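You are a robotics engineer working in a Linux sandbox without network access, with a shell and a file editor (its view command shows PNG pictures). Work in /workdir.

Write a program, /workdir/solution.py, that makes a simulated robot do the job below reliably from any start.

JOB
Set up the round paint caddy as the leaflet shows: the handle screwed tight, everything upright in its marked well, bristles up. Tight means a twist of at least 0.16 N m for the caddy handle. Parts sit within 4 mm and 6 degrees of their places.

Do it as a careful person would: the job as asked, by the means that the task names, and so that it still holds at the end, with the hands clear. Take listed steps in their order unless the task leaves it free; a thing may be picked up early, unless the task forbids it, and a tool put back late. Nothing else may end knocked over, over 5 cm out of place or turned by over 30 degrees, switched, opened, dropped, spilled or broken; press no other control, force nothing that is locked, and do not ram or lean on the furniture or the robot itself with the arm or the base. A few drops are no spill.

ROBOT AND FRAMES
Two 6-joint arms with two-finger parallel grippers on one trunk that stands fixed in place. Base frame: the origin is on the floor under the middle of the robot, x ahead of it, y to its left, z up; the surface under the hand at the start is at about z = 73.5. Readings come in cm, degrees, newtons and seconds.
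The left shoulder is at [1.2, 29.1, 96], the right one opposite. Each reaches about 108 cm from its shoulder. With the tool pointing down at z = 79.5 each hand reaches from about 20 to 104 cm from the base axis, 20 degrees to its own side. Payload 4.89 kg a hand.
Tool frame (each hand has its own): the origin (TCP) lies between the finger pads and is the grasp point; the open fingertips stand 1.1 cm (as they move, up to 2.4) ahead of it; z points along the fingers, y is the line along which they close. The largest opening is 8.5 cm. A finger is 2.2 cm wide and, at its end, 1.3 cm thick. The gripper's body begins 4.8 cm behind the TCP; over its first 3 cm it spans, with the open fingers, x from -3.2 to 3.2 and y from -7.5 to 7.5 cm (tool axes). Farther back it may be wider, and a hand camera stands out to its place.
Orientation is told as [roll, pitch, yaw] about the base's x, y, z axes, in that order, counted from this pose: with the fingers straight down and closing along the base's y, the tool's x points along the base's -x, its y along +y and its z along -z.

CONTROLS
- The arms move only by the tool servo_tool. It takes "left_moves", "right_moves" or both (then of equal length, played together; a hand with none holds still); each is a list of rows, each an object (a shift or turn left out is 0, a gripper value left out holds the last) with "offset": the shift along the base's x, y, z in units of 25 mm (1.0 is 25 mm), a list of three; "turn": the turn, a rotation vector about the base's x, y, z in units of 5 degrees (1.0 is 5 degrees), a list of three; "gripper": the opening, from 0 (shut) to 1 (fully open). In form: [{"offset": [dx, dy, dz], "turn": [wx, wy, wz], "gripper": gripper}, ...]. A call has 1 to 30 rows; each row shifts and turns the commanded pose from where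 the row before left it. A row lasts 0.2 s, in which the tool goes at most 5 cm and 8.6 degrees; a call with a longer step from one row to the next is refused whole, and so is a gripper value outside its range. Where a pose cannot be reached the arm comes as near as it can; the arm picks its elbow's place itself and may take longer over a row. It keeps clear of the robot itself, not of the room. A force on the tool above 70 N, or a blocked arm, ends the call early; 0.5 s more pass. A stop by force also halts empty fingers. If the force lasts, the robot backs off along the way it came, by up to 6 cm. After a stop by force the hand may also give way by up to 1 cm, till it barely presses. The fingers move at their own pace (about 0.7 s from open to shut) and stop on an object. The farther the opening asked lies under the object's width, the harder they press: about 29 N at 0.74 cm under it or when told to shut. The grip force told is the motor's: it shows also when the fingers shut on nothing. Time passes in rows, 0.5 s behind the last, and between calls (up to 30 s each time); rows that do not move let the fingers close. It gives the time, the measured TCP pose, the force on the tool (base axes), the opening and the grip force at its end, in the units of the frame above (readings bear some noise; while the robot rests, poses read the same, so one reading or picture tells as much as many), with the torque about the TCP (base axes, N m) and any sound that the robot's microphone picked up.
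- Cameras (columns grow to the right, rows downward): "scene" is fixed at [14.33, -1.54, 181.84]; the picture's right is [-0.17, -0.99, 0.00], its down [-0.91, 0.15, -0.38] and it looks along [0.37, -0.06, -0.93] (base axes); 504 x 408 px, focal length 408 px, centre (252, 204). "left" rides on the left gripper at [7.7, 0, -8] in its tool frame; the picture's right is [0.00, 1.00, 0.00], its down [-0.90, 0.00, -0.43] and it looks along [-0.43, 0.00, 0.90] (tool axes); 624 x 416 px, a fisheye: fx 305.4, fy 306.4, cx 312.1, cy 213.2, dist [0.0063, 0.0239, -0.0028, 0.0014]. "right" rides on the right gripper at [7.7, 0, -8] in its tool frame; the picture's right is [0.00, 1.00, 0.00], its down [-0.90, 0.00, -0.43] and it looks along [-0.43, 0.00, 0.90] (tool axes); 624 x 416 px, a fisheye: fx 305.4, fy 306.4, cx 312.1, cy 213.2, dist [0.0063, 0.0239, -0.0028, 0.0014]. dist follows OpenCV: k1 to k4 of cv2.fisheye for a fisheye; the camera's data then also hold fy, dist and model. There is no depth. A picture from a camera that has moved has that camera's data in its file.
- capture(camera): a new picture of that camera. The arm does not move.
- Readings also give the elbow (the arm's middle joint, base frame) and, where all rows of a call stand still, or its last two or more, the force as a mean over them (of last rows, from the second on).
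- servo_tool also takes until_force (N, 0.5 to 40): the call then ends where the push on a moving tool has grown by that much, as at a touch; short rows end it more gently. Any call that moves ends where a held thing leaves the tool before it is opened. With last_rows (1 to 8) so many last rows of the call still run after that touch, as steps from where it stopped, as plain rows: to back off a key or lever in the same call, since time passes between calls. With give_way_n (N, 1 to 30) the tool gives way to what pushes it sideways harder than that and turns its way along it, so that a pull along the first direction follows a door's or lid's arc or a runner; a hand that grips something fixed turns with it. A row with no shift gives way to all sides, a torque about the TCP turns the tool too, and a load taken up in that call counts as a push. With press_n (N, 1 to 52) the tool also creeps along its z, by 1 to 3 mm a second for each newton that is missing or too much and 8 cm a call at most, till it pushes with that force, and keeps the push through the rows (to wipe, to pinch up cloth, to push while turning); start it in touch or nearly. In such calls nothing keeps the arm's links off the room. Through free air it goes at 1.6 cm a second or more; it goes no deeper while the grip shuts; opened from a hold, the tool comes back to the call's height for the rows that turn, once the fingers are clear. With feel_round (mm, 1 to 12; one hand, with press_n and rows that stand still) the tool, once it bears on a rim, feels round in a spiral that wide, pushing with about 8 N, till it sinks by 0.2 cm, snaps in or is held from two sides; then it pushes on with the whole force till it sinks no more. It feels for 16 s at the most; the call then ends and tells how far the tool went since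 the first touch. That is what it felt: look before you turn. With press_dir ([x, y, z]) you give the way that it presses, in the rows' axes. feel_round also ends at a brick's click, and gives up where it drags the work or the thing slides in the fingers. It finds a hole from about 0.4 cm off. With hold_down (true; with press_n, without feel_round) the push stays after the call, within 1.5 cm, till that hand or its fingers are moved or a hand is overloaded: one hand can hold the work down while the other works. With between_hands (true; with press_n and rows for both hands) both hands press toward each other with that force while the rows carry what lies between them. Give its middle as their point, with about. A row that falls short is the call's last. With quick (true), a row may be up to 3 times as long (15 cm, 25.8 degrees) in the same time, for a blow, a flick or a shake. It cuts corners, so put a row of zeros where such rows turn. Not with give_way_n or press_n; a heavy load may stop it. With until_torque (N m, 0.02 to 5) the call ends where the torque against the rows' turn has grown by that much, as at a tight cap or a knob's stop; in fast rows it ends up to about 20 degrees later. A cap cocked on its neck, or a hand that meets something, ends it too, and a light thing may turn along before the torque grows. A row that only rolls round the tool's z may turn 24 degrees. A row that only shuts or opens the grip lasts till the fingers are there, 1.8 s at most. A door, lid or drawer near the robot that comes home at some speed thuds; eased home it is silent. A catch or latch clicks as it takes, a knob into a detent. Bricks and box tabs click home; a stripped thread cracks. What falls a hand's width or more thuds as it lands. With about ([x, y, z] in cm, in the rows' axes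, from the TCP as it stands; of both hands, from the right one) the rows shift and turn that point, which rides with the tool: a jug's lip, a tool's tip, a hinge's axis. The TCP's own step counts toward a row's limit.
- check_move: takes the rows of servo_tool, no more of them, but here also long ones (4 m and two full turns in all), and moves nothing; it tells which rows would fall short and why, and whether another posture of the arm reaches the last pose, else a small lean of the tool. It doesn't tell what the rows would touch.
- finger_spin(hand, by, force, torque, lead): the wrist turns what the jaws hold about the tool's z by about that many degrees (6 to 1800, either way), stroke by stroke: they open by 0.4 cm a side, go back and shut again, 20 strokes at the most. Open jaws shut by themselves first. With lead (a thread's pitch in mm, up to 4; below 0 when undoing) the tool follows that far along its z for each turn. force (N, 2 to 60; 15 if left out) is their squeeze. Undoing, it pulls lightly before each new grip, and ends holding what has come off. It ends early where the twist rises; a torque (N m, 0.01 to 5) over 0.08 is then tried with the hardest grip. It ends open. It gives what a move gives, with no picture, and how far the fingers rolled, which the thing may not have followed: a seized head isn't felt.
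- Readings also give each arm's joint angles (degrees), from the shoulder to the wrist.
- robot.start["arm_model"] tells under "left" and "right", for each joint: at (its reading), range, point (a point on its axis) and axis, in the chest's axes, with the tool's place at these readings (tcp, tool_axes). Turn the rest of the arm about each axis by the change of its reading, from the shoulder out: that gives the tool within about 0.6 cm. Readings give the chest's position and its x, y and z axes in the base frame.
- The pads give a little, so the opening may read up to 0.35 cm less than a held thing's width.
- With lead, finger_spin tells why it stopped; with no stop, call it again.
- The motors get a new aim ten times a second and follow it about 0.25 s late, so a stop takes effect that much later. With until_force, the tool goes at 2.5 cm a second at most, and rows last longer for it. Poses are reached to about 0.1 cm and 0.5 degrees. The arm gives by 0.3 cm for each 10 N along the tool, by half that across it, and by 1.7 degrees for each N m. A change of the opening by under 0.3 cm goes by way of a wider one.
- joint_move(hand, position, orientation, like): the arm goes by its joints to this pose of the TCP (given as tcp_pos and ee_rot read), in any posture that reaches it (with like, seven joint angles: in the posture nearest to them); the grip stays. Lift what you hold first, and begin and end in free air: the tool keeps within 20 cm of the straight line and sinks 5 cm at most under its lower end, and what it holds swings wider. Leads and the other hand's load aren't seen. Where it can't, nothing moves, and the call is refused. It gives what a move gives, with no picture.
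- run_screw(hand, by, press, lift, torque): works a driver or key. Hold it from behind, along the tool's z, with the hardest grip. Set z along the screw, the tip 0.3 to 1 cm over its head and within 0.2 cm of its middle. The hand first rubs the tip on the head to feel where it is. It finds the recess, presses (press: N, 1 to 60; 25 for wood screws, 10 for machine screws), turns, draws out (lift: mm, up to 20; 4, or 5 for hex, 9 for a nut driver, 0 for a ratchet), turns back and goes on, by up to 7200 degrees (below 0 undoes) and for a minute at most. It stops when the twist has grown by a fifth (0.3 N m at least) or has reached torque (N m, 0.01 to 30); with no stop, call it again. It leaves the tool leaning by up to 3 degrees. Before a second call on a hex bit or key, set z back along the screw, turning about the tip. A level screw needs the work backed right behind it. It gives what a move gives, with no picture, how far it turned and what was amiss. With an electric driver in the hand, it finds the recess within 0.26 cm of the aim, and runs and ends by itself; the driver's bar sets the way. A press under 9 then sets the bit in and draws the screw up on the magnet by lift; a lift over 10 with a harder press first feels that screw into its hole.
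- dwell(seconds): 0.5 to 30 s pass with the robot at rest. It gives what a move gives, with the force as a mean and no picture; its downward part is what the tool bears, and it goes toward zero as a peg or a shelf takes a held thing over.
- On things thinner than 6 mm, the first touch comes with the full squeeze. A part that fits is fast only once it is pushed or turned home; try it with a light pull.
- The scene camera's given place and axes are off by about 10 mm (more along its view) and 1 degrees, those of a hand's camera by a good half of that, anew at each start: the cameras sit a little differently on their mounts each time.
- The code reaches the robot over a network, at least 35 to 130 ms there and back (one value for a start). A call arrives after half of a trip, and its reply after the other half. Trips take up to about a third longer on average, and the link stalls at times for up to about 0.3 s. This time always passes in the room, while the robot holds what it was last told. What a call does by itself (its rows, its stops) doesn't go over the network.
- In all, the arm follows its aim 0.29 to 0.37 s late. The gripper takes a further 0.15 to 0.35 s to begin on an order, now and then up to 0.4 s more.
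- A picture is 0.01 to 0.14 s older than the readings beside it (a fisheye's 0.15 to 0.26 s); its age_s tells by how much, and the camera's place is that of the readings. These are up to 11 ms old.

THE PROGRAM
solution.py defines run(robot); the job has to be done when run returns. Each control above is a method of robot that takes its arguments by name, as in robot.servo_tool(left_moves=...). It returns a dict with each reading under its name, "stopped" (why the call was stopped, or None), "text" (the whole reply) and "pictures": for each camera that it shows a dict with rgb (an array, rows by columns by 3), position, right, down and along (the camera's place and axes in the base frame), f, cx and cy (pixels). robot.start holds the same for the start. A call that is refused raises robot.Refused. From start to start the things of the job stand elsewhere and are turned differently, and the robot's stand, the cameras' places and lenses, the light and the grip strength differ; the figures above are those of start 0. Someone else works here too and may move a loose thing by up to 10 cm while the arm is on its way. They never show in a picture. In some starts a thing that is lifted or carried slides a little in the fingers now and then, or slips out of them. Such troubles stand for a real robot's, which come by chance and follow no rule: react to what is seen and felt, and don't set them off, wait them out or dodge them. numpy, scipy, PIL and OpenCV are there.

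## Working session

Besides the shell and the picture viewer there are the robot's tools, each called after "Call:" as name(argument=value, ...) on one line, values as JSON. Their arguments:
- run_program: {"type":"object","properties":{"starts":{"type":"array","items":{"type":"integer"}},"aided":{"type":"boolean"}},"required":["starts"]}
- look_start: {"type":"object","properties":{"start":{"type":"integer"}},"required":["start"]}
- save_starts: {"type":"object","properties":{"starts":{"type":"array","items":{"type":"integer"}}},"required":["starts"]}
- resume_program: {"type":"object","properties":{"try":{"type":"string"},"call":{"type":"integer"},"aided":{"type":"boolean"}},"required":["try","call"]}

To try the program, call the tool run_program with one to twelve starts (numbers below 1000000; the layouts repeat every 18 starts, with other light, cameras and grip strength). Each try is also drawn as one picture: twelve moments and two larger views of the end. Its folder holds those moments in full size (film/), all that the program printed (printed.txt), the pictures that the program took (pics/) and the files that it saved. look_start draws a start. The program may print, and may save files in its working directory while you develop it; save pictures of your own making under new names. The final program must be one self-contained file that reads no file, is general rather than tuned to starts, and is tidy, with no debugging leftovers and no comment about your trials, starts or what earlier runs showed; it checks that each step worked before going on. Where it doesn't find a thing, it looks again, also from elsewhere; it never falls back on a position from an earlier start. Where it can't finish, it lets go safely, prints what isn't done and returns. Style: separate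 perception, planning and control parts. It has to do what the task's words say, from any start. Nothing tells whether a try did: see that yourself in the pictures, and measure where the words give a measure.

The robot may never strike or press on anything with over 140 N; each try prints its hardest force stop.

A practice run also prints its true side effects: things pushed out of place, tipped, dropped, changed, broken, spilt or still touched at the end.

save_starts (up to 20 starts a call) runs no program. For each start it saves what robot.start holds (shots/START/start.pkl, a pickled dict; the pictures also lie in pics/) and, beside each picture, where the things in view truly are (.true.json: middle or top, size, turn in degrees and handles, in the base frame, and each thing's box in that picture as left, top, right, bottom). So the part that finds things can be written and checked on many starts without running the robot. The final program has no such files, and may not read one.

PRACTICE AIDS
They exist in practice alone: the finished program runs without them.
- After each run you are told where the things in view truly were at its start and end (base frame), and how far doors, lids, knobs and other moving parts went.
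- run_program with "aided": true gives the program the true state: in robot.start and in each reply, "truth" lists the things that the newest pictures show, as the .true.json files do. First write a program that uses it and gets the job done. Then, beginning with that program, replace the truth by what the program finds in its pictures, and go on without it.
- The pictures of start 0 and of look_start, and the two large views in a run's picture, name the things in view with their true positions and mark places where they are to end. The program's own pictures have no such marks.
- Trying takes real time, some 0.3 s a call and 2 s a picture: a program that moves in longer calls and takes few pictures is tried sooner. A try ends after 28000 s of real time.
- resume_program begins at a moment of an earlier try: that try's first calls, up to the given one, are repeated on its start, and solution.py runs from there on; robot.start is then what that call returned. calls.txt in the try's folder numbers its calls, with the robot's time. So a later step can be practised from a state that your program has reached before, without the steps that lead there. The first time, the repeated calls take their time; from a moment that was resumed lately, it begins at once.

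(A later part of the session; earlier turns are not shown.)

```bash
cd /workdir && grep -n -i "fine" runs/031_start412/log.txt | head -60; cat src/p1d_scene.py
```

```text
74:[383] PLAN fine brush  right lean 90 cost 3.1  t 788.6 cpu 49 mem 312 21:25
77:[396] >>> Trying again: the fingers did not get hold of the fine brush.
78:[408]  seat fine brush v76,77,78,79 None sh 0.41 pr 0.17 [71.12  0.77 83.1 ] TRUE [74.7, -22.8, 75.1] tilt 90 yaw -7.0
81:[408] PLAN fine brush  right lean 90 cost 2.8  t 835.0 cpu 53 mem 312 21:25
90:[454]  seat fine brush v88 None sh 0.86 pr 0.23 [71.06  0.79 83.1 ] TRUE [71.1, 0.8, 83.1] tilt 0 yaw 80.0
91:[466]  seat fine brush v89,90,91,92 (array([0.05, 0.01, 0.34]), 'lean 0.2') sh 0.58 pr 0.93 [71.06  0.79 83.1 ] TRUE [71.1, 0.8, 83.1] tilt 0 yaw 80.0
102:[481]  seat fine brush v93,94,95,96,97 (array([0.03, 0.  , 0.37]), 'lean 0.3') sh 0.70 pr 0.91 [71.06  0.79 83.1 ] TRUE [71.1, 0.8, 83.1] tilt 0 yaw 80.0


# ======================================================================================
# Perception: what is where
# ======================================================================================

BELIEVABLE = 0.33                   # the least that pictures have to bear out of a part


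class Scene:
    """What is known of the table and the things on it."""

    def __init__(self, corner, caddy):
        self.corner, self.caddy = corner, caddy
        self.loose = {}             # part: the pose in which it was last seen
        self.seated = set()
        self.missing = set(PARTS)   # not seen yet, or not found again where they were
        self.rails = []             # of the brush rest
        self.tried_picks = []       # tool poses that were tried since the fingers last got hold

    def pose_of(self, part):
        return self.caddy @ seat_of(part) if part in self.seated else self.loose[part]

    def note(self, part, pose):
        self.loose[part] = pose
        self.missing.discard(part)
        self.seated.discard(part)

    def note_seated(self, part):
        self.forget(part)
        self.seated.add(part)

    def doubt(self, part):
        """The part has to be sought; until it is found, its last place still counts as filled."""
        self.note(part, self.pose_of(part))
        self.missing.add(part)

    def forget(self, part):
        self.loose.pop(part, None)
        self.missing.discard(part)
        self.seated.discard(part)

    def without(self, parts):
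        """The scene as it would be with these parts taken away."""
        scene = Scene(self.corner, self.caddy)
        scene.loose, scene.seated, scene.missing = dict(self.loose), set(self.seated), set(self.missing)
        scene.rails, scene.tried_picks = self.rails, self.tried_picks
        for part in parts:
            scene.forget(part)
        return scene

    def supposing(self, part, pose):
        """The scene as it would be with a part in another pose."""
        scene = self.without([part])
        scene.note(part, pose)
        return scene

    def middle(self, part):
        return self.pose_of(part) @ (Z * part.height / 2)

    def note_rest(self):
        """The rest's two rails run across under the brushes as they first lie."""
        for part in set(BRUSHES) & set(self.loose):
            pose = Pose(self.loose[part].place, axes_from(Z, self.loose[part].z)).at_height(TABLE_Z)
            self.rails += [box((-4.5, y - 0.5, 0.0), (4.5, y + 0.5, REST_HEIGHT)).moved(pose) for y in RAILS]

    def supports(self):
        """What parts may rest on: the caddy, the table and the brush rest."""
        caddy = rod(self.caddy.place, self.caddy.place - Z * CADDY_HEIGHT, CADDY_RADIUS)
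        return [caddy, furniture(self.corner)[0]] + self.rails

    def headroom(self):
        """The space over the table in which a part may stand unnoticed."""
        return box((0.0, 0.0, 0.0), (45.0, -125.0, TALLEST_VESSEL)).moved(self.corner)

    def parts(self, but=()):
        known = [part for part in PARTS if part not in but and (part in self.seated or part in self.loose)]
        return [solid.moved(self.pose_of(part)) for part in known for solid in part.solids()]

    def things(self, but=()):
        stud = rod(self.caddy.place, self.caddy.place + Z * STUD_HEIGHT, 0.5)
        return furniture(self.corner)[1:] + self.parts(but) + [stud] * (HANDLE not in but)

    def blockers(self, but=()):
        """What may hide a part from a camera."""
        return self.supports()[:1] + furniture(self.corner)[2:5] + self.parts({*but, *self.missing})

    def empty_wells(self):
        return [part for part in PARTS[1:] if part not in self.seated]


def rough_poses(scene, views, part, count, filled, near):
    """Guesses at parts of one kind: a list for each way in which they may rest, the most usual first.
    They are sought leaning only around the place `near`."""
    def by_colour(spots, directions, on_edge=False):
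        for solid in filled:
            spots = spots[solid.distance(spots) > 0.2]
        return guess_by_colour(views, part, spots, directions, count, on_edge)

    def by_outline(height, on_edge=False):
        corners = scene.corner @ np.array([(-3.0, -115.0, height), (44.0, 3.0, height)])
        return guess_by_outline(views, part, *corners, filled[1:] + scene.supports()[:1] + scene.rails, count, on_edge)

    mark, depth = MARKS[part.kind][0], float(part.half_depth(part.height / 2) if part.is_brush else part.radius)
    flat_ground = scene.corner @ level_grid((0.0, -112.0), (44.0, 0.0), 0.45, 0.0).reshape(-1, 3)
    on_caddy = length((flat_ground - scene.caddy.place)[:, :2]) < CADDY_RADIUS
    ground = flat_ground + Z * CADDY_HEIGHT * on_caddy[:, None]
    level = heading(np.arange(0, 360, 5.0 if part.is_brush else 10.0))
    if part.is_brush:
        yield by_colour(flat_ground[~on_caddy] + Z * (REST_HEIGHT + depth), level)
    else:
        wells = np.array([scene.caddy @ seat_of(other).place for other in PARTS if other not in scene.seated])
        yield by_colour(np.vstack([ground, wells]) + Z * mark, Z[None])
    yield by_colour(ground + Z * depth, level) + by_outline(depth)
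    if part.flat:
        yield by_colour(ground + Z * part.radius, level, True) + by_outline(part.radius, True)
    if near is not None:
        around = flat_ground[length((flat_ground - near)[:, :2]) < 22.0][::2]
        slopes = np.radians([-50.0, -36.0, -24.0, -12.0, 12.0, 24.0, 36.0, 50.0, 64.0, 77.0])
        directions = [heading(np.arange(0, 360, 9.0 / np.cos(a))) * np.cos(a) + Z * np.sin(a) for a in slopes]
        yield by_colour(np.vstack([around + Z * z for z in np.arange(1.0, 13.0, 1.0)]), np.vstack(directions))


def credibility(views, part, pose, share, blockers):
    """How surely a fit is this part and no other thing, from 0 to 1. An outline that fits well makes up for glare."""
    on_edge = part.flat and abs(pose.y[2]) > 0.7
    colours = likeness(views, part, pose.place[None], pose.z[None], blockers, on_edge)[0]
    borne_out = support(views, part, pose, share, blockers)
    return max(share * colours, 0.7 * borne_out * (share > 0.62 and colours > 0.15)) * (borne_out > 0.25)


def sightings(scene, views, kin, near):
    """Poses at which the views show parts of one kind in places that nothing else fills, with their qualities."""
    part, found, blockers = kin[0], [], scene.blockers()
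    standing = scene.parts(scene.missing)
    filled = furniture(scene.corner, clutter=part.is_brush) + standing
    for rank, guesses in enumerate(rough_poses(scene, views, part, len(kin) + 3, filled, near)):
        for guess in guesses:
            pose, share = examine(views, part, guess, blockers)
            if rank and part.kind == "beaker":
                pose = mouth_first(views, part, pose, blockers)
            quality, surface = credibility(views, part, pose, share, blockers), pose @ surface_of(part)
            if (quality > BELIEVABLE and gap(axis_points(part, pose), filled) > 0.1
                    and (upright(pose) or gap(surface, scene.supports()[:2]) > -0.7)
                    and gap(surface, scene.supports() + standing * part.is_brush) < 1.4):
                found.append((quality * (0.85 if rank else 1.0), part, pose))
        if sum(quality > BELIEVABLE + 0.1 for quality, _, _ in apart(found)) >= len(kin):
            break
    return found


def apart(found):
    """The best of sightings that overlap."""
    kept, filled = [], []
    for quality, part, pose in sorted(found, key=lambda sighting: -sighting[0]):
        if gap(axis_points(part, pose), filled) > 0.1:
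            kept.append((quality, part, pose))
            filled += [solid.moved(pose) for solid in part.solids()]
    return kept


def find_missing(scene, views, kind=None, near=None):
    """Seeks the missing parts, or those of one kind, in the views, and notes those that it finds."""
    kinds = {}
    for part in PARTS:
        if part in scene.missing and kind in (None, part.kind):
            kinds.setdefault(part.kind, []).append(part)
    found = apart([sighting for kin in kinds.values() for sighting in sightings(scene, views, kin, near)])
    for kind, kin in kinds.items():
        poses = [pose for _, part, pose in found if part.kind == kind][:len(kin)]
        misfit = np.array([[wrong_paint(views, part, pose, scene.blockers()) for part in kin] for pose in poses])
        for row, column in zip(*linear_sum_assignment(misfit.reshape(len(poses), len(kin)))):
            if misfit[row, column] < (0.9 if len(poses) == len(kin) else 0.4):
                scene.note(kin[column], poses[row])


def in_plain_sight(scene, view, part):
    points = axis_points(part, scene.pose_of(part))
    seen = view.shows(view.project(points)) & ~hidden(view, points, scene.blockers([part]))
    return seen.mean() > 0.6 and seen[-3] and length(points[5] - view.camera().place) < 48.0


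def refit(views, part, last, blockers, thorough):
    """Fits a part near its last pose. Gives the pose and how well the pictures bear it out. A brush looks much
    the same when it is pushed along itself; a thorough fit, for a picture from near, also tries that."""
    best = (last, 0.0)
    for shift in sorted(np.arange(-9.0, 9.1, 1.5), key=abs) if thorough and part.is_brush else [0.0]:
        if best[1] < 0.85:
            pose, share = examine(views, part, last.shifted(shift * last.z), blockers)
            quality = support(views, part, pose, share, blockers)
            best = (pose, quality) if quality > best[1] + 0.08 else best
    return best


def recheck(scene, views, wanted=None):
    """Refits the loose parts that the views show, and in any case the wanted one; those that are gone become
    missing."""
    for part in PARTS:
        if part in scene.loose:
            showing = [view for view in views if part is wanted or in_plain_sight(scene, view, part)]
            if showing:
                pose, quality = refit(showing, part, scene.loose[part], scene.blockers([part]), part is wanted)
                if quality > BELIEVABLE:
                    scene.note(part, pose)
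                else:
                    scene.missing.add(part)


def track_caddy(scene, view, in_the_way):
    """Refits the caddy in a picture from near. Gives whether it is still about where it was."""
    pose, share = fit_caddy([view], scene.caddy, scene.empty_wells(), blockers=scene.parts() + in_the_way)
    if share > 0.6:
        scene.caddy = pose
    return share > 0.6


def caddy_by_load(scene, views):
    """The caddy's rough pose, told by the handle and the vessels that it bears."""
    def agreement(parts, poses):
        feet = {part: np.array([pose @ seat_of(part).place for pose in poses]) for part in parts}
        return sum(likeness(views, part, feet[part], np.tile(Z, (len(poses), 1))) for part in parts)

    place = scene.caddy.place
    poses = [Pose(spot) for spot in level_grid(place[:2] - 13.0, place[:2] + 13.0, 0.4, CADDY_TOP).reshape(-1, 3)]
    middle = poses[np.argmax(agreement([HANDLE], poses))]
    poses = [middle.spun(yaw) for yaw in range(0, 360, 2)]
    return poses[np.argmax(agreement(scene.seated - set(BRUSHES), poses))]


def relocate_caddy(scene, views):
    """Seeks the caddy around its last place. Gives whether it was found."""
    before, empty = scene.caddy, [part for part in VESSELS if part not in scene.seated]
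    by_wells = len(empty) > len(VESSELS) / 2
    around = before.place[:2] - 13.0, before.place[:2] + 13.0
    for guess in (before, spot_caddy(views, *around, empty)[0] if by_wells else caddy_by_load(scene, views)):
        scene.caddy = guess
        pose, share = fit_caddy(views, guess, scene.empty_wells(), reaches=(10, 8, 5, 3, 2), blockers=scene.parts())
        if share > 0.7:
            scene.caddy = pose
            return True
    scene.caddy = before
    return False


def seat_fit(scene, views, part):
    """The pose in which the pictures show a part at its seat, or None if they do not show it there.
    It takes more than one picture to tell its height and its lean."""
    seat, blockers = scene.caddy @ seat_of(part), scene.blockers([part])
    views, freedoms = best_views(views, part, seat, 5), shifts(0.2 * X, 0.2 * Y)
    if len(views) > 1:
        freedoms += shifts(0.7 * Z) + turns(4.0 * X, 4.0 * Y) * part.is_brush
    pose, share = fit_part(views, part, seat, freedoms, seat.place + Z * WELL_DEPTH / 2, blockers)
    return pose if support(views, part, pose, share, blockers) > BELIEVABLE else None


def in_seat(scene, part, pose):
    seat = scene.caddy @ seat_of(part)
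    return bool(pose) and length(pose.place - seat.place) < 0.6 and angle_between(pose.z, Z) < 6.0


def sits_well(scene, views, part):
    return in_seat(scene, part, seat_fit(scene, views, part))


def fit_held(views, part, tool, held, slack, blockers):
    """Refits a part that is between the pads, where it can slide and swing about the line along which they close.
    `held` is its pose in the tool's frame; `slack` tells how far it may be off across and along the fingers, and
    how far it may have swung. Gives its new pose in that frame and the share of its outline that fits."""
    freedoms = shifts(tool.x * slack[0], tool.z * slack[1]) + turns(tool.y * slack[2])
    pose, share = fit_part(views, part, tool @ held, freedoms, tool.place, blockers)
    return tool.inverse() @ pose, share


def locate_held(views, part, tool, held, blockers):
    """Like fit_held, for a part that may have slid or swung far. Of fits that are about as good, the one that has
    moved least counts."""
    def merit(fit):
        moved = length(axis_points(part, fit[0]) - axis_points(part, held)).max()
        return fit[1] * presence(views, part, tool @ fit[0], blockers) - 0.05 * min(moved, 2.0)

    fits = [fit_held(views, part, tool, held, slack, blockers) for slack in ((0.12, 0.12, 1.0), (0.5, 0.5, 4.0))]
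    best, pivot = max(fits, key=merit), held @ (-Z * (held.place @ held.z))
    for swing, sunk in product(sorted(np.arange(-72.0, 73.0, 12.0), key=abs), (0.0, 2.5)):
        if best[1] < 0.6 or not swing:
            guess = Pose(pivot - sunk * tool.axes[2] * (1.0, 0.0, 1.0), turn(Y * swing)) @ held.shifted(-pivot)
            rough, _ = fit_held(views, part, tool, guess, (0.9, 1.6, 7.0), blockers)
            best = max(best, fit_held(views, part, tool, rough, (0.25, 0.25, 2.0), blockers), key=merit)
    return best


def sinkage(view, part, pose, blockers):
    """How far a held part has sunk from this pose, as the holding hand's own picture shows it.
    None if sinking alone does not explain the picture."""
    freedoms, best = shifts(0.5 * Z, 0.1 * view.tool.x, 0.1 * view.tool.y), (0.55, None)
    for depth in np.arange(0.0, 4.1, 0.8):
        found, share = fit_part([view], part, pose.shifted(-depth * Z), freedoms, blockers=blockers)
        quality = support([view], part, found, share, blockers)
        best = (quality, (pose.place - found.place)[2]) if quality > best[0] else best
    return best[1]


class Imprint:
    """How a held part looks in the holding hand's picture. That stays the same until it slides in the fingers,
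    which moves it up or down in the picture."""

    def __init__(self, view, load, blockers):
        points, mask = view.tool @ load, np.zeros_like(view.clear)
        pixels, blocked = view.project(points).astype(int), hidden(view, points, blockers)
        for pixel in pixels:
            cv2.circle(mask, pixel, 4, 255, -1)
        mask = cv2.morphologyEx(mask, cv2.MORPH_CLOSE, np.ones((15, 15), np.uint8))
        for pixel in pixels[blocked]:
            cv2.circle(mask, pixel, 10, 0, -1)
        rise = length(cv2.Sobel(view.logarithm(1.0), cv2.CV_32F, 0, 1, scale=1 / 8))
        self.mask, self.edges = (mask & view.clear) > 0, rise / (rise + 0.05)

    def differs(self, other):
        mask, steps = self.mask & other.mask, np.arange(-24, 25)
        if mask.sum() < 1000:
            return False
        matches = [np.corrcoef(self.edges[mask], np.roll(other.edges, step, axis=0)[mask])[0, 1] for step in steps]
        return abs(steps[np.argmax(matches)]) > 1 or max(matches) < 0.35
```

```bash
cd /workdir && cat src/p3b_skills.py src/p4_job.py
```

```text
# ======================================================================================
# Control: skills
# ======================================================================================

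SCREWING_TORQUE = 0.22              # N m; tight is 0.16
THREAD_TURN = 1450.0                # from where the handle's thread takes until it is home
NUDGES = [np.zeros(3)] + [heading(angle) * size for size, angles in (
    (0.0, [0]), (0.17, [0, 180, 90, 270]), (0.3, [45, 225, 135, 315])) for angle in angles]


class Worker:
    """Moves the arms among the things of a scene, and keeps the scene up to date."""

    def __init__(self, body, scene):
        self.arms, self.scene = body.arms, scene
        self.table_colours = {}
        self.lost_at = {}           # part: the place at which it was lost
        self.alarms = []            # where a picture missed a part, and where the hand was

    def other(self, arm):
        return self.arms[OTHER[arm.hand]]

    # ---- looking

    def balance(self, view):
        scene = self.scene
        blockers = scene.blockers() + view.other_hand + self.arms[view.hand].carried()
        colour = table_colour(view, table_points(scene.corner, scene.caddy, 1.5), blockers)
        if colour is not None:
            self.table_colours[view.hand] = colour
        if view.hand in self.table_colours:
            view.balance(self.table_colours[view.hand])
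        return view

    def look(self, arm):
        return self.balance(arm.look())

    def look_around(self, target, count, distance=30.0):
        """Pictures of a place from several sides, taken with the free hand that is nearer to it."""
        views = []
        for hand in sorted(HANDS, key=lambda hand: -SIDE[hand] * target[1]):
            arm = self.arms[hand]
            if not arm.hold and len(views) < count:
                self.park(self.other(arm))
                sights = [(yaw, dip) for dip in (62, 80, 45) for yaw in (0, 50, -50, 95, -95)]
                for tool in vantages(hand, target, sights, distance, self.obstacles(arm)):
                    if len(views) < count and self.way(arm, tool, FULL_OPENING):
                        self.travel(arm, tool, FULL_OPENING)
                        views.append(self.look(arm))
        return views

    # ---- moving

    def obstacles(self, arm):
        other = self.other(arm)
        return (self.scene.things() + self.scene.supports() + arm_solids(other.hand, other.tool, other.opening)
                + other.carried())

    def way(self, arm, goal, opening):
        """The corners of a clear way to the goal, or None."""
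        avoid = [] if arm.hold and not self.scene.missing else [self.scene.headroom()]
        terms = (opening, self.obstacles(arm), avoid, arm.hold.load if arm.hold else None)
        way = route(arm.hand, arm.aim, goal, *terms)
        for stop in (Pose((52.0, SIDE[arm.hand] * 25.0, 110.0), FINGERS_DOWN), parked(arm.hand)):
            if not way:
                legs = route(arm.hand, arm.aim, stop, *terms), route(arm.hand, stop, goal, *terms)
                way = legs[0] + legs[1] if all(legs) else None
        return way

    def travel(self, arm, goal, opening=None):
        way = self.way(arm, goal, arm.opening if opening is None else opening)
        if not way:
            raise Trouble(f"the {arm.hand} hand has no clear way")
        corners = [b for a, b in zip([arm.aim] + way, way) if not same_pose(a, b)]
        self.go(arm, *(corners or [goal]), stride=2.5 if arm.hold else 4.0, opening=opening)

    def go(self, arm, *goals, **options):
        stopped = arm.move(*goals, **options)
        self.check_load(arm)
        if stopped:
            raise Trouble(f"the {arm.hand} hand was stopped: {stopped}")

    def park(self, arm):
        if not arm.hold and not same_pose(arm.aim, parked(arm.hand), 1.0):
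            self.travel(arm, parked(arm.hand))

    # ---- holding

    def check_load(self, arm):
        if arm.hold and arm.opening < 0.3:
            part, pose = arm.hold.part, arm.tool @ arm.hold.held
            arm.hold = None
            self.lose(part, pose @ (Z * part.height / 2))
            raise Trouble(f"the {part.name} slipped out of the fingers")

    def lose(self, part, place):
        self.scene.forget(part)
        self.scene.missing.add(part)
        self.lost_at[part] = place

    def close_on(self, arm, hold):
        """Comes in along the fingers and shuts them on a part. It backs out if they meet anything else."""
        standoff, near = hold.tool.drawn_back(STANDOFF), hold.tool.drawn_back(0.8)
        arm.settle(standoff)
        if not arm.move(near, stride=0.5, until_force=4.0) or length(arm.tool.place - near.place) < 0.3:
            arm.settle(near)
            arm.move(hold.tool, stride=0.2, until_force=4.0)
        if length(arm.tool.place - hold.tool.place) < 0.35:
            arm.grip(0.0)
            if max(0.3, hold.width - 0.6) < arm.opening < hold.width + 0.4:
                arm.hold = Hold(arm.hand, hold.part, hold.pose, arm.tool)
                return
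            arm.grip(hold.opening)
        arm.move(standoff, stride=1.5)
        raise Trouble(f"the fingers did not get hold of the {hold.part.name}")

    def release(self, arm, hold):
        """Lets go of a part and backs away from it."""
        arm.grip(hold.opening)
        arm.hold = None
        self.go(arm, arm.aim.drawn_back(STANDOFF), stride=1.5)

    def imprint(self, arm, view):
        return Imprint(view, arm.hold.load, self.scene.blockers() + view.other_hand)

    def has_slid(self, arm, view):
        return arm.imprint.differs(self.imprint(arm, view))

    def measure_load(self, arm, side_view):
        """Finds anew how a part sits in the fingers, from the hand's own picture and one from the side."""
        hold, view = arm.hold, self.look(arm)
        held, share = locate_held([view, side_view], hold.part, view.tool, hold.held, self.scene.blockers())
        if share < 0.35:
            raise Trouble(f"the {hold.part.name} cannot be made out in the fingers")
        arm.hold = Hold(arm.hand, hold.part, view.tool @ held, view.tool)
        arm.imprint = self.imprint(arm, view)

    def follow_slide(self, arm, view):
        """Finds anew how the load sits in the fingers after it has slid."""
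        part, pose = arm.hold.part, view.tool @ arm.hold.held
        sunk = sinkage(view, part, pose, self.scene.blockers())
        if sunk is None or sunk < 0.15:
            return self.show_load(arm)
        arm.hold = Hold(arm.hand, part, pose.shifted(-sunk * Z), view.tool)
        arm.imprint = self.imprint(arm, view)

    def show_load(self, arm):
        """Lets the other hand look at the load from the side."""
        other = self.other(arm)
        shown, watching = plan_showing(self.scene, arm.hold)
        self.travel(arm, shown)
        self.travel(other, watching, FULL_OPENING)
        self.measure_load(arm, self.look(other))
        self.park(other)

    # ---- the steps of a transfer

    def confirm(self, arm, part):
        """Looks whether a part and those near it are still where they were. If the same sight has missed a part
        before, and the part was then found there after all, the sight is at fault."""
        scene, missed = self.scene, set(self.scene.missing)
        recheck(scene, [self.look(arm)], part)
        for gone in scene.missing - missed:
            alarm = np.r_[scene.middle(gone), arm.aim.place]
            if any(length(alarm - earlier) < 1.5 for earlier in self.alarms):
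                scene.note(gone, scene.loose[gone])
            self.alarms.append(alarm)
        for gone in scene.missing - missed:
            if length(scene.middle(gone) - scene.middle(part)) < 25.0:
                raise Trouble(f"the {gone.name} is not seen where it was")

    def pick(self, plan):
        arm, part, scene = self.arms[plan.hand], plan.part, self.scene
        scene.tried_picks.append(plan.tool)
        self.park(self.other(arm))
        self.travel(arm, plan.tool.drawn_back(STANDOFF), plan.opening)
        self.confirm(arm, part)
        pose = scene.loose[part]
        hold = Hold(arm.hand, part, pose, pose @ plan.pose.inverse() @ plan.tool)
        if not best_hold(scene, [hold]):
            raise Trouble(f"there is no room for the fingers at the {part.name}")
        try:
            self.close_on(arm, hold)
        except Trouble:
            scene.doubt(part)
            raise
        scene.tried_picks.clear()
        scene.forget(part)
        arm.imprint = self.imprint(arm, self.look(arm))
        self.go(arm, lifted(scene, hold), stride=0.6)

    def meet(self, giver):
        """Brings the free hand up to a brush in the other. Gives the hold with which it is to take it."""
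        taker, part = self.other(giver), giver.hold.part
        for _ in range(3):
            meeting = plan_meeting(self.scene, giver.hold)
            if not meeting:
                break
            give, take = meeting
            self.travel(giver, give.tool)
            self.travel(taker, take.tool.drawn_back(STANDOFF), take.opening)
            self.measure_load(giver, self.look(taker))
            if same_pose(giver.hold.held, give.held, 2.2):
                pose = giver.tool @ giver.hold.held
                return Hold(taker.hand, part, pose, pose @ give.pose.inverse() @ take.tool)
            self.park(taker)
        raise Trouble(f"the {part.name} cannot be passed to the other hand")

    def pass_over(self, giver):
        """Passes a brush to the other hand. Gives that arm."""
        taker = self.other(giver)
        self.close_on(taker, self.meet(giver))
        giver.grip(4.5)
        giver.hold = None
        self.go(giver, giver.aim.drawn_back(STANDOFF + 1.5), stride=1.5)
        self.check_load(taker)
        self.measure_load(taker, self.look(giver))
        self.park(giver)
        return taker

    def set_down(self, arm, pose):
        part = arm.hold.part
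        for _ in range(4):
            place = setting_down(self.scene, arm.hold, pose)
            if not place:
                raise Trouble(f"the {part.name} cannot be set down there")
            self.travel(arm, place.tool.shifted(Z * HOVER))
            view = self.look(arm)
            if part.is_brush or not self.has_slid(arm, view):
                break
            self.follow_slide(arm, view)
        arm.move(place.tool.shifted(-0.2 * Z), stride=0.15, until_force=3.0)
        self.check_load(arm)
        self.scene.note(part, pose)
        self.release(arm, place)
        recheck(self.scene, [self.look(arm)], part)

    def hover_over_seat(self, arm):
        """Brings the load over its seat, and makes sure of where both are. Gives the hold at the seat."""
        scene = self.scene
        for _ in range(8):
            place = seating(scene, arm.hold)
            if not place:
                break
            self.travel(arm, lifted(scene, place))
            view = self.look(arm)
            before = scene.caddy
            if not track_caddy(scene, view, arm.carried()):
                self.find_caddy()
            elif self.has_slid(arm, view):
                self.follow_slide(arm, view)
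            else:
                return arm.hold.at(scene.caddy @ before.inverse() @ place.pose)
        raise Trouble(f"the {arm.hold.part.name} cannot be brought over its place")

    def find_caddy(self):
        if not relocate_caddy(self.scene, self.look_around(self.scene.caddy.place, 3, 36.0)):
            raise Trouble("the caddy cannot be found again")
        for arm in self.arms.values():
            self.park(arm)

    def lower(self, arm, seat, depth):
        """Lowers the load gently through the last `depth` to the tool pose `seat`. Gives how far above it it ends."""
        arm.settle(seat.shifted(Z * (depth + 0.5)), arm.hold.held.place)
        rows = arm.rows_to(seat.shifted(Z * (depth - 0.6)), 0.1) + arm.rows_to(seat, 0.25 if depth > 2.0 else 0.1)
        stopped, left = arm.play(rows, until_force=3.0), depth
        while stopped and 0.25 < (arm.tool.place - seat.place)[2] < left - 0.35:
            left = (arm.tool.place - seat.place)[2]
            stopped = arm.move(arm.aim.at_height(seat.place[2]), stride=0.15, until_force=4.0)
        self.check_load(arm)
        return (arm.tool.place - seat.place)[2]

    def insert(self, arm):
        """Lowers the load into its well or onto the stud. Where it bears on the rim or gives way in the fingers,
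        it is lifted and tried anew."""
        part = arm.hold.part
        depth = STUD_HEIGHT if part is HANDLE else WELL_DEPTH
        for attempt, nudge in enumerate(NUDGES):
            enough = 0.85 if part is HANDLE else 2.4 if attempt else 1.2
            if attempt == 2:
                self.show_load(arm)
            place = self.hover_over_seat(arm)
            above = self.lower(arm, place.tool.shifted(nudge @ place.pose.axes.T), depth)
            if above < enough and not self.has_slid(arm, self.look(arm)):
                return place
            self.go(arm, lifted(self.scene, place), stride=1.0)
        raise Trouble(f"the {part.name} does not go into its place")

    def screw_in(self, arm):
        """Screws the handle tight. If it binds before it can be home, it is unscrewed and taken off."""
        hold, place = arm.hold, self.insert(arm)
        arm.hold = None
        tight, rolled = arm.screw(3.0 * THREAD_TURN, SCREWING_TORQUE)
        if tight and rolled < 0.8 * THREAD_TURN:
            arm.screw(-rolled - 360.0, 2.0 * SCREWING_TORQUE)
            arm.grip(0.0)
            arm.hold = hold
            self.go(arm, arm.aim.shifted(Z * (STUD_HEIGHT + HOVER)), stride=0.4, until_force=8.0)
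            raise Trouble("the handle binds on its thread")
        self.scene.note_seated(HANDLE)
        self.go(arm, Pose(arm.aim.place, place.tool.axes).drawn_back(STANDOFF), stride=2.0)
        if not tight:
            self.lose(HANDLE, self.scene.caddy.place)
            raise Trouble("the handle does not get tight")

    def seat(self, arm):
        """Puts the load in its well, lets go, and looks whether it sits there."""
        part, place = arm.hold.part, self.insert(arm)
        self.scene.note_seated(part)
        self.release(arm, place)
        if not sits_well(self.scene, [self.look(arm)], part):
            self.scene.doubt(part)

    def straighten(self, part, pose):
        """Takes a brush that leans in its well by the head, and lets it go upright."""
        holds = [hold for hand in HANDS for hold in taking_holds(self.scene, part, hand)]
        if holds:
            place = min(holds, key=lambda hold: hold.cost)
            arm = self.arms[place.hand]
            leaning = place.at(Pose(pose.place, turn_onto(Z, pose.z) @ place.pose.axes).at_height(place.pose.place[2]))
            self.park(self.other(arm))
            self.travel(arm, leaning.tool.drawn_back(STANDOFF), leaning.opening)
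            self.close_on(arm, leaning)
            arm.move(place.tool.shifted(0.05 * Z), stride=0.1, until_force=8.0)
            self.release(arm, place)

    def put_away(self, arm):
        """Leaves the load on bare table."""
        self.park(self.other(arm))
        for pose in resting_poses(self.scene, arm.hold.part):
            if arm.hold and setting_down(self.scene, arm.hold, pose):
                try:
                    self.set_down(arm, pose)
                except Trouble as trouble:
                    print(f"Setting down: {trouble}.")
        if arm.hold:
            self.let_down(arm)

    def let_down(self, arm):
        """Lowers a load that cannot be set down properly onto bare table, turned as it is, and lets go at the touch."""
        hold, turned = arm.hold, Pose(axes=arm.aim.axes)
        middle = turned @ hold.held @ (Z * hold.part.height / 2)
        lowest = (turned @ np.vstack([hold.load, hand_points(round(hold.opening, 1))]))[:, 2].min()
        for pose in resting_poses(self.scene, hold.part):
            spot = pose @ (Z * hold.part.height / 2)
            above = turned.shifted(spot - middle).at_height(TABLE_Z + HOVER - lowest)
            if self.way(arm, above, hold.opening):
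                self.travel(arm, above)
                arm.move(above.shifted(-Z * (HOVER + 0.2)), stride=0.15, until_force=3.0)
                self.lose(hold.part, spot)
                return self.release(arm, hold)
        raise Trouble(f"there is no safe place to leave the {hold.part.name}")


# ======================================================================================
# The job
# ======================================================================================

OVERVIEWS = (((-4, 27, 36), 0, 84), ((-24, 20, 32), 0, 58), ((-22, 42, 34), 0, 62))
CLOSE_UPS = (((-11, 0, 20), 0, 60), ((-8, -10, 24), 60, 58), ((-8, 10, 24), -60, 58))
MOST_LEAN = 2.0                     # of a brush in its well; with 3, its middle would be 4 mm from its place


def survey_poses(hand, caddy, sights):
    """Tool poses for sights that are given for the left camera: its place from the caddy, its yaw and its dip."""
    mirror = np.array([1.0, SIDE[hand], 1.0])
    for offset, yaw, dip in sights:
        tool = camera_pose(caddy.place + offset * mirror, yaw * SIDE[hand], dip)
        inward = unit((BASE_AXIS * mirror - tool.place) * (1.0, 1.0, 0.0)) * np.sign(posture(hand, tool).stretch - 50.0)
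        nearer = (tool.shifted(inward * distance) for distance in np.arange(0.0, 20.0, 2.0))
        yield from [tool for tool in nearer if strain(hand, tool) < np.inf][:1]


def first_look(body):
    """Finds the caddy and the table from above the things. Gives the scene and the pictures."""
    for arm in body.arms.values():
        arm.move(arm.aim.at_height(max(arm.aim.place[2], 107.0)), parked(arm.hand), opening=FULL_OPENING)
    arm, views = body.arms["left"], []
    for place in ((52, 8, 114), (52, -14, 114), (46, 26, 116), (58, -2, 120)):
        arm.move(camera_pose(place, 0, 68))
        views.append(arm.look())
        caddy, match = spot_caddy(views[-1:], (42, -35), (98, 35))
        if match > 0.5:
            for tool in survey_poses("left", caddy, OVERVIEWS):
                arm.move(tool)
                views.append(arm.look())
            corner, contrast = find_corner(views, caddy)
            if contrast > 0.08:
                return Scene(corner, caddy), views
    raise Trouble("the caddy and the table's edges cannot be made out")


def survey(body):
    """Looks at the table with both hands, calibrates their cameras on the caddy and finds the parts."""
    scene, views = first_look(body)
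    worker = Worker(body, scene)
    for count, (hand, sights) in enumerate((("left", CLOSE_UPS), ("right", OVERVIEWS[::-1] + CLOSE_UPS)), 1):
        arm = worker.arms[hand]
        worker.park(worker.other(arm))
        for tool in survey_poses(hand, scene.caddy, sights):
            if worker.way(arm, tool, FULL_OPENING):
                worker.travel(arm, tool)
                views.append(arm.look())
        scene.caddy, share = fit_caddy(views, scene.caddy, calibrate=HANDS[:count], reaches=(20, 14, 8, 5, 3, 2))
    if share < 0.6:
        raise Trouble("the caddy does not look the same in all pictures")
    scene.corner = find_corner([view for view in views if view.hand == "left"], scene.caddy)[0]
    views = [worker.balance(view) for view in views]
    find_missing(scene, views)
    recheck(scene, views)
    scene.note_rest()
    return worker


def seek(worker, part):
    """Looks for a missing part around where it was last, then over the whole table. Gives whether it was found."""
    scene = worker.scene
    places = [scene.corner @ (16.0, y, 3.0) for y in (-60.0, -88.0, -32.0, -108.0, -12.0)]
    last = scene.middle(part) if part in scene.loose else worker.lost_at.get(part)
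    if last is not None:
        near = np.r_[last[:2], TABLE_Z + 3.0]
        places = [near] + sorted(places, key=lambda place: length(place - near))
    for place, distance in [(place, 30.0) for place in places] + [(place, 24.0) for place in places[:2]]:
        views = worker.look_around(place, 4, distance)
        if part is not HANDLE and sits_well(scene, views, part):
            scene.note_seated(part)
        else:
            recheck(scene, views)
            find_missing(scene, views, part.kind, place)
        if part not in scene.missing:
            return True
    return False


def transfer(worker, part):
    """Takes a part, and seats it or sets it down where it can be taken better."""
    plan = plan_transfer(worker.scene, part)
    if not plan:
        worker.scene.doubt(part)
        raise Trouble(f"no hand can take the {part.name} where it is")
    pick, resting = plan
    worker.pick(pick)
    arm = worker.arms[pick.hand]
    if resting:
        worker.set_down(arm, resting)
    elif part is HANDLE:
        worker.screw_in(arm)
    else:
        worker.seat(worker.pass_over(arm) if part.is_brush else arm)


def empty_hands(worker):
    for arm in worker.arms.values():
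        if arm.hold:
            worker.put_away(arm)


def install(worker, part):
    """Brings one part to its place, whatever happens to it on the way. What has gone missing is sought first,
    since it may stand in the hand's way."""
    scene, not_found = worker.scene, set()
    for _ in range(24):
        if part in scene.seated or part in not_found:
            break
        try:
            empty_hands(worker)
            lost = [other for other in PARTS if other in scene.missing - not_found]
            if not lost:
                transfer(worker, part)
            elif not seek(worker, lost[0]):
                not_found.add(lost[0])
        except Trouble as trouble:
            print(f"Trying again: {trouble}.")
    if part not in scene.seated:
        raise Trouble(f"the {part.name} {'cannot be found' if part in not_found else 'cannot be put in its place'}")


def inspect(worker):
    """Looks the caddy over from several sides. Parts that do not sit in their wells are doubted, and brushes that
    lean are straightened. Gives whether all was well."""
    scene = worker.scene
    views = worker.look_around(scene.caddy.place + 3.0 * Z, 5, 32.0)
    poses = {part: seat_fit(scene, views, part) for part in PARTS[1:]}
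    for part, pose in poses.items():
        if not in_seat(scene, part, pose):
            scene.doubt(part)
    leaning = [part for part in BRUSHES if part in scene.seated and angle_between(poses[part].z, Z) > MOST_LEAN]
    for part in leaning:
        try:
            worker.straighten(part, poses[part])
        except Trouble as trouble:
            print(f"Straightening: {trouble}.")
    return not leaning and not scene.missing


def run(robot):
    body, worker = Body(robot), None
    try:
        worker = survey(body)
        for _ in range(5):
            for part in PARTS:
                install(worker, part)
            if inspect(worker):
                break
    except Trouble as trouble:
        print(f"Giving up: {trouble}.")
    if worker:
        try:
            empty_hands(worker)
            for arm in body.arms.values():
                worker.park(arm)
        except Trouble as trouble:
            print(f"The hands could not be parked: {trouble}.")
    undone = [part.name for part in PARTS if not worker or part not in worker.scene.seated]
    print(f"Not done: {', '.join(undone)}." if undone else "The caddy is set up.")
```

```bash
cd /workdir && sed -n 1,22p runs/031_start412/log.txt; echo ...; sed -n 70,92p runs/031_start412/log.txt; cat off.py; cat dev.py
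```

```text
[23]  caddy v0,1,2,3,4,5,6 [62.15  3.84] -92.44 share 0.99
[42]  caddy v0,1,2,3,4,5,6,7,8,9,10,11,12 [62.19  3.81] -92.43 share 0.99
[42]  find_missing v0,1,2,3,4,5,6,7,8,9,10,11,12 missing [] {}
[42]  recheck v0,1,2,3,4,5,6,7,8,9,10,11,12 missing []
[42] PLAN caddy handle  right lean 0 cost 0.5  t 61.5 cpu 23 mem 312 21:16
[45]  recheck v13 missing [] [ 55.24 -14.65  79.1 ] moved [0.03 0.05 0.  ] q 0.66 TRUE [55.1, -14.7, 79.1] tilt 0 yaw -106.0
[52]  grip r [ 55.36 -14.59  83.88] [ 0.2  0.1 15. ] F[0.  0.1 0.7] o3.57 width 3.52 err [-0.13  0.03  0.02]
[55] SCREW_IN
[62]   stop servo_tool stopped in row 18 (right hand): the force on the tool changed by as mu [] r [62.34  3.87 88.75] [ 0.1  0.3 27.4] F[-0.2 -1.7 -0.7] o3.57 
[63]   stop servo_tool stopped in row 4 (right hand): the force on the tool changed by as muc [] r [62.34  3.87 88.75] [ 0.1  0.3 27.4] F[ 0.2 -0.5 -0.2] o3.57 
[63]  lower left 0.47 err [-0.03 -0.01  0.47] r [62.34  3.87 88.75] [ 0.1  0.3 27.4] F[ 0.2 -0.5 -0.2] o3.57
[66]   stop finger_spin None [] r [62.14  3.73 88.49] [   0.7   -0.3 -121.7] F[-0.4 -0.1 -0.8] o5.22 {'fingers rolled': 1050.0}
[67]   stop finger_spin the twist at the wrist rose to the torque asked for [] r [62.13  3.75 88.42] [-0.7 -0.5 24.9] F[ 0.4 -0.7  0.7] o5.29 {'fingers rolled': 384.0}
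[68] PLAN mixing beaker  left lean 0 cost 0.6  t 234.2 cpu 24 mem 312 21:18
[72]  recheck v17 missing [] [53.47 37.78 76.3 ] moved [ 0.07 -0.07  0.  ] q 0.84 TRUE [53.5, 37.8, 76.3] tilt 0 yaw 39.0
[80]  grip l [53.5  37.79 79.2 ] [-0.1 -0.2 15. ] F[-0.5  0.2  1.7] o4.9 width 4.94 err [-0.03  0.   -0.  ]
[92]   stop servo_tool stopped in row 25 (left hand): the force on the tool changed by as muc [] l [68.22 -3.4  80.4 ] [-0.2 -0.1 -5.3] F[ 0.  -0.2  0.5] o4.9 
[92]  lower left -0.00 err [0.01 0.04 0.  ] l [68.22 -3.4  80.4 ] [-0.2 -0.1 -5.3] F[ 0.  -0.2  0.5] o4.9
[98]  seat mixing beaker v21 (array([0.05, 0.06, 0.  ]), 'lean 0.0') sh 0.72 pr 0.95 [68.17 -3.46 77.5 ] TRUE [68.2, -3.4, 77.5] tilt 0 yaw 19.0
[98] PLAN flake pot  left lean 0 cost 0.6  t 284.0 cpu 25 mem 312 21:19
[101]  recheck v22 missing [] [61.84 41.21 76.8 ] moved [-0.09  0.04  0.  ] q 0.63 TRUE [61.8, 41.1, 76.8] tilt 0 yaw 153.0
[109]  grip l [61.92 41.15 79.16] [-0.2  0.2 15.2] F[-0.4 -1.1  0.2] o4.38 width 4.40 err [-0.06 -0.08  0.14]
...
[361]  grip r [55.16 20.08 90.76] [55.  -5.5 -8.3] F[-0.8 -0.3  0.3] o0.88 width 0.84 err [ 0.05 -0.02 -0.04]
[367]   held v71,70 LOCATE foot [ 2.16 -0.   12.74] d [-0.   -0.   -0.01] swing 0.1 share 0.72 mid [55.22 23.77 88.11] [55.24 23.76 88.11] TRUE [55.2, 23.8, 88.1] tilt 55 yaw 0.0
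[377]  lower left 0.10 err [ 0.07 -0.04  0.1 ] r [71.6   4.71 87.72] [-0.1 -9.9 96.5] F[0.1 0.1 0.1] o0.88
[383]  seat narrow brush v74 (array([0.  , 0.09, 0.  ]), 'lean 0.0') sh 0.73 pr 1.00 [71.54  4.82 83.1 ] TRUE [71.5, 4.8, 83.1] tilt 0 yaw 96.0
[383] PLAN fine brush  right lean 90 cost 3.1  t 788.6 cpu 49 mem 312 21:25
[387]  recheck v75 missing [] [ 74.62 -23.58  74.12] moved [-1.01 -0.57  0.  ] q 0.72 TRUE [74.7, -22.8, 75.1] tilt 90 yaw -7.0
[395]   stop servo_tool stopped in row 6 (right hand): the force on the tool changed by as muc [] r [ 74.97 -21.03  76.34] [  0.2  -1.9 -96.5] F[ 0.  -0.3  1.2] o1.75 
[396] >>> Trying again: the fingers did not get hold of the fine brush.
[408]  seat fine brush v76,77,78,79 None sh 0.41 pr 0.17 [71.12  0.77 83.1 ] TRUE [74.7, -22.8, 75.1] tilt 90 yaw -7.0
[408]  recheck v76,77,78,79 missing []
[408]  find_missing v76,77,78,79 missing [] {}
[408] PLAN fine brush  right lean 90 cost 2.8  t 835.0 cpu 53 mem 312 21:25
[412]  recheck v80 missing [] [ 74.83 -22.84  75.07] moved [0.05 0.07 0.  ] q 0.91 TRUE [74.7, -22.8, 75.1] tilt 90 yaw -7.0
[417]  grip r [ 74.87 -20.48  76.72] [  8.    0.4 -97.2] F[-0.4  0.4 -0.5] o0.73 width 0.80 err [-0.04 -0.01  0.01]
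[420] PASS_OVER
[426]   held v83,82 LOCATE foot [6.05 0.   1.73] d [0.01 0.   0.07] swing -0.8 share 0.67 mid [ 62.2  -16.26  88.03] [ 62.15 -16.26  88.03] TRUE [62.1, -16.3, 88.0] tilt 34 yaw 98.0
[433]  grip l [ 63.35 -14.05  91.85] [-19.9 -28.5 -81.4] F[ 0.8 -0.7  0.2] o0.74 width 0.80 err [-0.04 -0.05 -0.07]
[439]   held v85,84 LOCATE foot [ 0.05 -0.   12.91] d [-0.04 -0.   -0.06] swing 0.1 share 0.77 mid [ 62.1  -16.26  88.04] [ 62.13 -16.28  88.11] TRUE [62.1, -16.3, 88.0] tilt 34 yaw 98.0
[443]  caddy v86 [62.15  3.78] -92.51 share 0.86
[448]  lower left 0.08 err [-0.02 -0.09  0.08] l [71.13  0.79 87.69] [  -0.3   -0.7 -100.3] F[-0.5  0.2  1.3] o0.74
[454]  seat fine brush v88 None sh 0.86 pr 0.23 [71.06  0.79 83.1 ] TRUE [71.1, 0.8, 83.1] tilt 0 yaw 80.0
[466]  seat fine brush v89,90,91,92 (array([0.05, 0.01, 0.34]), 'lean 0.2') sh 0.58 pr 0.93 [71.06  0.79 83.1 ] TRUE [71.1, 0.8, 83.1] tilt 0 yaw 80.0
[481]  seat mixing beaker v93,94,95,96,97 (array([ 0.07,  0.12, -0.16]), 'lean 0.0') sh 0.61 pr 0.86 [68.13 -3.48 77.5 ] TRUE [68.2, -3.4, 77.5] tilt 0 yaw 19.0
"""offline helpers"""
import glob,pickle,lay,vz,sys
src=''.join(open(f).read() for f in sorted(glob.glob('/workdir/src/p[0-2]*.py')))
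exec(compile(src,'src','exec'))
np.set_printoptions(precision=2, suppress=True, linewidth=160)
def load(run):
    d=pickle.load(open(run+'/log.pkl','rb')); V=[]
    for v in d['views']:
        m=d['mounts'][v['hand']] if 'mounts' in d else v['mount']
        w=View(v['picture'],v['hand'],Pose(*v['tool']),v['opening'],m); w.tag=v['tag']; w.gain=v['gain']; w.extra=v.get('extra'); V.append(w)
    d['V']=V; d['start']=int(run.split('start')[1].strip('/')); d['T']=lay.things(d['start']%18)
    if 'caddy' in d: d['caddy']=Pose(*d['caddy'])
    return d
def true_pose(T,part):
    t=next(t for k,t in T.items() if all(w in k for w in part.name.split()))
    if part.is_brush:
        a=heading(t['yaw']-90); return Pose(np.array(t['centre'])-8.4*a,axes_from(a,np.cross(a,Z)))
    return Pose(t['centre'][:2]+[TABLE_Z])
def crop(view,c,size,res=0.05,up=Z):
    cam=view.camera().place; n=unit(cam-c); u=unit(np.cross(up,n)); w=np.cross(u,n)
    a,b=np.meshgrid(np.arange(-size[0]/2,size[0]/2,res),np.arange(-size[1]/2,size[1]/2,res))
    m=view.project(c+a[...,None]*u+b[...,None]*w).astype(np.float32)
    return cv2.remap(view.rgb.astype(np.uint8),m[...,0],m[...,1],cv2.INTER_CUBIC)
SURV=sorted(glob.glob('/workdir/runs/010_*'))+['/workdir/runs/009_start1']
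def prep(d):
    d['corner'],d['contrast']=find_corner([v for v in d['V'][:7]],d['caddy'])
    pts=table_points(d['corner'],d['caddy'],1.5); bl=[rod(d['caddy'].place,d['caddy'].place-4.4*Z,13.2)]
    for v in d['V']:
        c=table_colour(v,pts,bl)
        last=c if c is not None else last; v.balance(last)
    d['P']={p:true_pose(d['T'],p) for p in PARTS}
    return d
def blockers_of(d,but=None):
    return [rod(d['caddy'].place,d['caddy'].place-4.4*Z,13.2)]+[s.moved(P) for p,P in d['P'].items() if p is not but for s in p.solids()]
CORN={}
def true_scene(L):
    T=lay.things(L); c=T['round paint caddy']; caddy=caddy_pose(*c['centre'][:2],c['yaw'])
    corner=Pose(pickle.load(open('/workdir/corners.pkl','rb'))[L])
    sc=Scene(corner,caddy)
    for p in PARTS: sc.note(p,true_pose(T,p))
    sc.note_rest(); return sc
BYNAME={p.name:p for p in PARTS}
class Run:
    """runs >= 012: R=Run('runs/012_start0'); R.view(i), R.scene(i), R.file(i), R.hold(i,hand)"""
    def __init__(s,run):
        s.d=pickle.load(open(run+'/log.pkl','rb')); s.F=[f for f in sorted(glob.glob(run+'/pics/*.png'),key=lambda f:int(f.split('/')[-1].split('_')[0])) if '/000_' not in f]; s.V=s.d['views']
    def file(s,i): return s.F[i]
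    def view(s,i):
        v=s.V[i]; pic=dict(v['picture'],rgb=cv2.imread(s.F[i])[...,::-1].copy()); o=Pose(*v['other'][0])
        w=View(pic,v['hand'],Pose(*v['tool']),v['opening'],s.d['mounts'][v['hand']],[q.moved(o) for q in hand_solids(v['other'][1])]); w.gain=v['gain']; w.index=i; return w
    def scene(s,i):
        e=s.V[i]['scene']; sc=Scene(Pose(*e['corner']),Pose(*e['caddy'])); sc.loose={BYNAME[k]:Pose(*q) for k,q in e['loose'].items()}
        sc.seated={BYNAME[k] for k in e['seated']}; sc.missing={BYNAME[k] for k in e['missing']}; sc.rails=[Solid(Pose(*a),b) for a,b in e['rails']]; return sc
    def hold(s,i,hand):
        n,h,t=s.V[i]['holds'][hand]; t=Pose(*t); return Hold(hand,BYNAME[n],t@Pose(*h),t)


import resource, pickle, sys, time, traceback
np.set_printoptions(precision=2, suppress=True, linewidth=200)
LOG = open('log.txt', 'w'); VIEWS = []; STATE = {'n': 0}
def log(*a):
    print(f"[{STATE['n']}]", *a, file=LOG); LOG.flush()
def pk(p): return None if p is None else (p.place, p.axes)
def truth_of(part):
    return next((t for t in STATE.get('truth', []) if all(w in t['name'] for w in part.name.split())), None)
def tr(part):
    t = truth_of(part); return '' if not t else f"TRUE {t['centre']} tilt {t['tilt']} yaw {t['yaw']}"
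def rd(arm):
    return f"{arm.hand[0]} {arm.tool.place} {arm.reading('ee_rot')} F{arm.reading('wrist_force')} o{arm.opening}"
def wrap(owner, name, after=None, before=None):
    f = getattr(owner, name) if not isinstance(owner, dict) else owner[name]
    def g(*a, **k):
        if before: before(*a, **k)
        r = f(*a, **k)
        if after: after(r, *a, **k)
        return r
    owner.__setitem__(name, g) if isinstance(owner, dict) else setattr(owner, name, g)
G = globals()
def _call(r, body, control, **k):
    STATE['n'] += 1; STATE['body'] = body
    if body.state['clock'] > STATE.get('t0', 0) + STATE.get('limit', 2400): raise SystemError('too long')
    if 'truth' in body.state: STATE['truth'] = body.state['truth']
    snd = [l for l in body.state['text'].split('\n') if 'sound' in l.lower() or 'hear' in l.lower()]
    if r or snd or control == 'finger_spin':
        hand = k.get('hand') or ('left' if 'left_moves' in k else 'right')
        log('  stop', control, str(r)[:70], snd, rd(body.arms[hand]), {q: body.state[q] for q in body.state if 'roll' in q} if control == 'finger_spin' else '')
wrap(Body, 'call', _call)
wrap(Arm, 'play', lambda r, arm, *a, **k: r == 'the arm fell short' and log('  SHORT', rd(arm), rd(arm.body.arms[OTHER[arm.hand]]), arm.body.state['text'][:400]))
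def dump(): pickle.dump(dict(mounts={h: a.mount for h, a in STATE['body'].arms.items()}, views=VIEWS), open('log.pkl', 'wb'))
def _look(view, arm):
    STATE['n'] += 1; w = STATE.get('worker'); sc = w and w.scene
    view.index = len(VIEWS); VIEWS.append(dict(tag=sys._getframe(3).f_code.co_name, n=STATE['n'], hand=view.hand, tool=pk(view.tool), opening=view.opening, gain=view.gain, truth=STATE.get('truth'),
        picture=dict(position=view.nominal.place, right=view.nominal.x, down=view.nominal.y, along=view.nominal.z, f=view.focal[0], fy=view.focal[1], cx=view.centre[0], cy=view.centre[1], dist=view.distortion),
        holds={h: (a.hold.part.name, pk(a.hold.held), pk(a.tool)) for h, a in arm.body.arms.items() if a.hold}, other=(pk(arm.body.arms[OTHER[arm.hand]].tool), arm.body.arms[OTHER[arm.hand]].opening),
        scene=sc and dict(corner=pk(sc.corner), caddy=pk(sc.caddy), rails=[(pk(r.pose), r.half) for r in sc.rails], loose={p.name: pk(q) for p, q in sc.loose.items()}, seated=[p.name for p in sc.seated], missing=[p.name for p in sc.missing])))
    dump()
wrap(View, 'balance', lambda r, v, c: hasattr(v, 'index') and VIEWS[v.index].update(gain=v.gain))
wrap(Arm, 'look', _look)
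wrap(Worker, '__init__', lambda r, w, *a: STATE.update(worker=w))
def ix(views): return 'v' + ','.join(str(v.index) for v in views)
def mid(part, pose): return pose @ (Z * part.height / 2)
wrap(G, 'plan_transfer', lambda r, sc, p: r and log('PLAN', p.name, '' if r[0].part is p else 'CLEAR ' + r[0].part.name, r[0].hand, 'lean %.0f cost %.1f' % (angle_between(r[0].held.z, -Z), r[0].cost), 'relay %s' % r[1].place if r[1] else '', 't', STATE['body'].state['clock'], 'cpu %.0f mem %d' % (time.process_time(), resource.getrusage(0).ru_maxrss / 1000), time.strftime('%H:%M')))
wrap(G, 'refit', lambda r, views, part, *a: STATE['q'].update({part: 'q %.2f' % r[1]}))
def _recheck(r, sc, views, wanted=None):
    log(' recheck', ix(views), 'missing', [p.name for p in sc.missing], *(() if not wanted else (mid(wanted, sc.loose[wanted]), 'moved', sc.loose[wanted].place - STATE['was'], STATE['q'][wanted], tr(wanted))))
wrap(G, 'recheck', _recheck, lambda sc, views, wanted=None: STATE.update(was=wanted and sc.loose[wanted].place))
wrap(G, 'support', lambda r, views, part, pose, share, bl: STATE.setdefault('q', {}).update({part: 'sh %.2f pr %.2f' % (share, presence(views, part, pose, bl))}))
wrap(G, 'find_missing', lambda r, sc, views, *a: log(' find_missing', ix(views), 'missing', [p.name for p in sc.missing], {p.name: (mid(p, sc.loose[p]).round(1).tolist(), round(sc.loose[p].z[2], 2)) for p in STATE['miss'] if p not in sc.missing and len(STATE['miss']) < 12}), lambda sc, *a: STATE.update(miss=set(sc.missing)))
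wrap(G, 'fit_caddy', lambda r, views, caddy, *a, **k: (r[1] < 0.9 or len(views) > 1 or length(r[0].place - caddy.place) > 0.15) and log(' caddy', ix(views), r[0].place[:2], '%.2f' % bearing(r[0].x), 'share %.2f' % r[1]))
def _held(r, views, part, tool, held, slack, blockers=None):
    log('  held', ix(views), slack if blockers is not None else 'LOCATE', 'foot', r[0].place, 'd', r[0].place - held.place, 'swing %.1f' % turn_vector(turn_onto(held.z, r[0].z))[1], 'share %.2f' % r[1], 'mid', mid(part, tool @ held), mid(part, tool @ r[0]), tr(part))
wrap(Imprint, 'differs', lambda r, *a: r and log('  SLID'))
wrap(G, 'locate_held', _held)
wrap(G, 'sinkage', lambda r, v, p, pose, bl: log('  sinkage', ix([v]), r, STATE['q'][p], mid(p, pose), tr(p)))
wrap(G, 'seat_fit', lambda r, sc, views, p: log(' seat', p.name, ix(views), r and (r.place - (sc.caddy @ seat_of(p)).place, 'lean %.1f' % angle_between(r.z, Z)), STATE['q'][p], mid(p, sc.caddy @ seat_of(p)), tr(p)))
wrap(Worker, 'lower', lambda r, w, arm, seat, depth: log(' lower left %.2f' % r, 'err', arm.tool @ arm.hold.held.place - seat @ arm.hold.held.place, rd(arm)))
wrap(Worker, 'close_on', lambda r, w, arm, hold: log(' grip', rd(arm), 'width %.2f' % hold.width, 'err', hold.tool.inverse() @ arm.tool.place))
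for _n in ('show_load', 'put_away', 'screw_in', 'find_caddy', 'pass_over', 'set_down', 'straighten', 'let_down'):
    wrap(Worker, _n, None, lambda *a, _n=_n: log(_n.upper()))
_print = print
def print(*a, **k):
    _print(*a, **k)
    if 'file' not in k: log('>>>', *a)
_run = run
def run(robot):
    try: _run(robot)
    except BaseException: log(traceback.format_exc()); raise
    finally:
        log('END t', STATE['body'].state['clock'], 'cpu %.0f' % time.process_time())
        dump()
```

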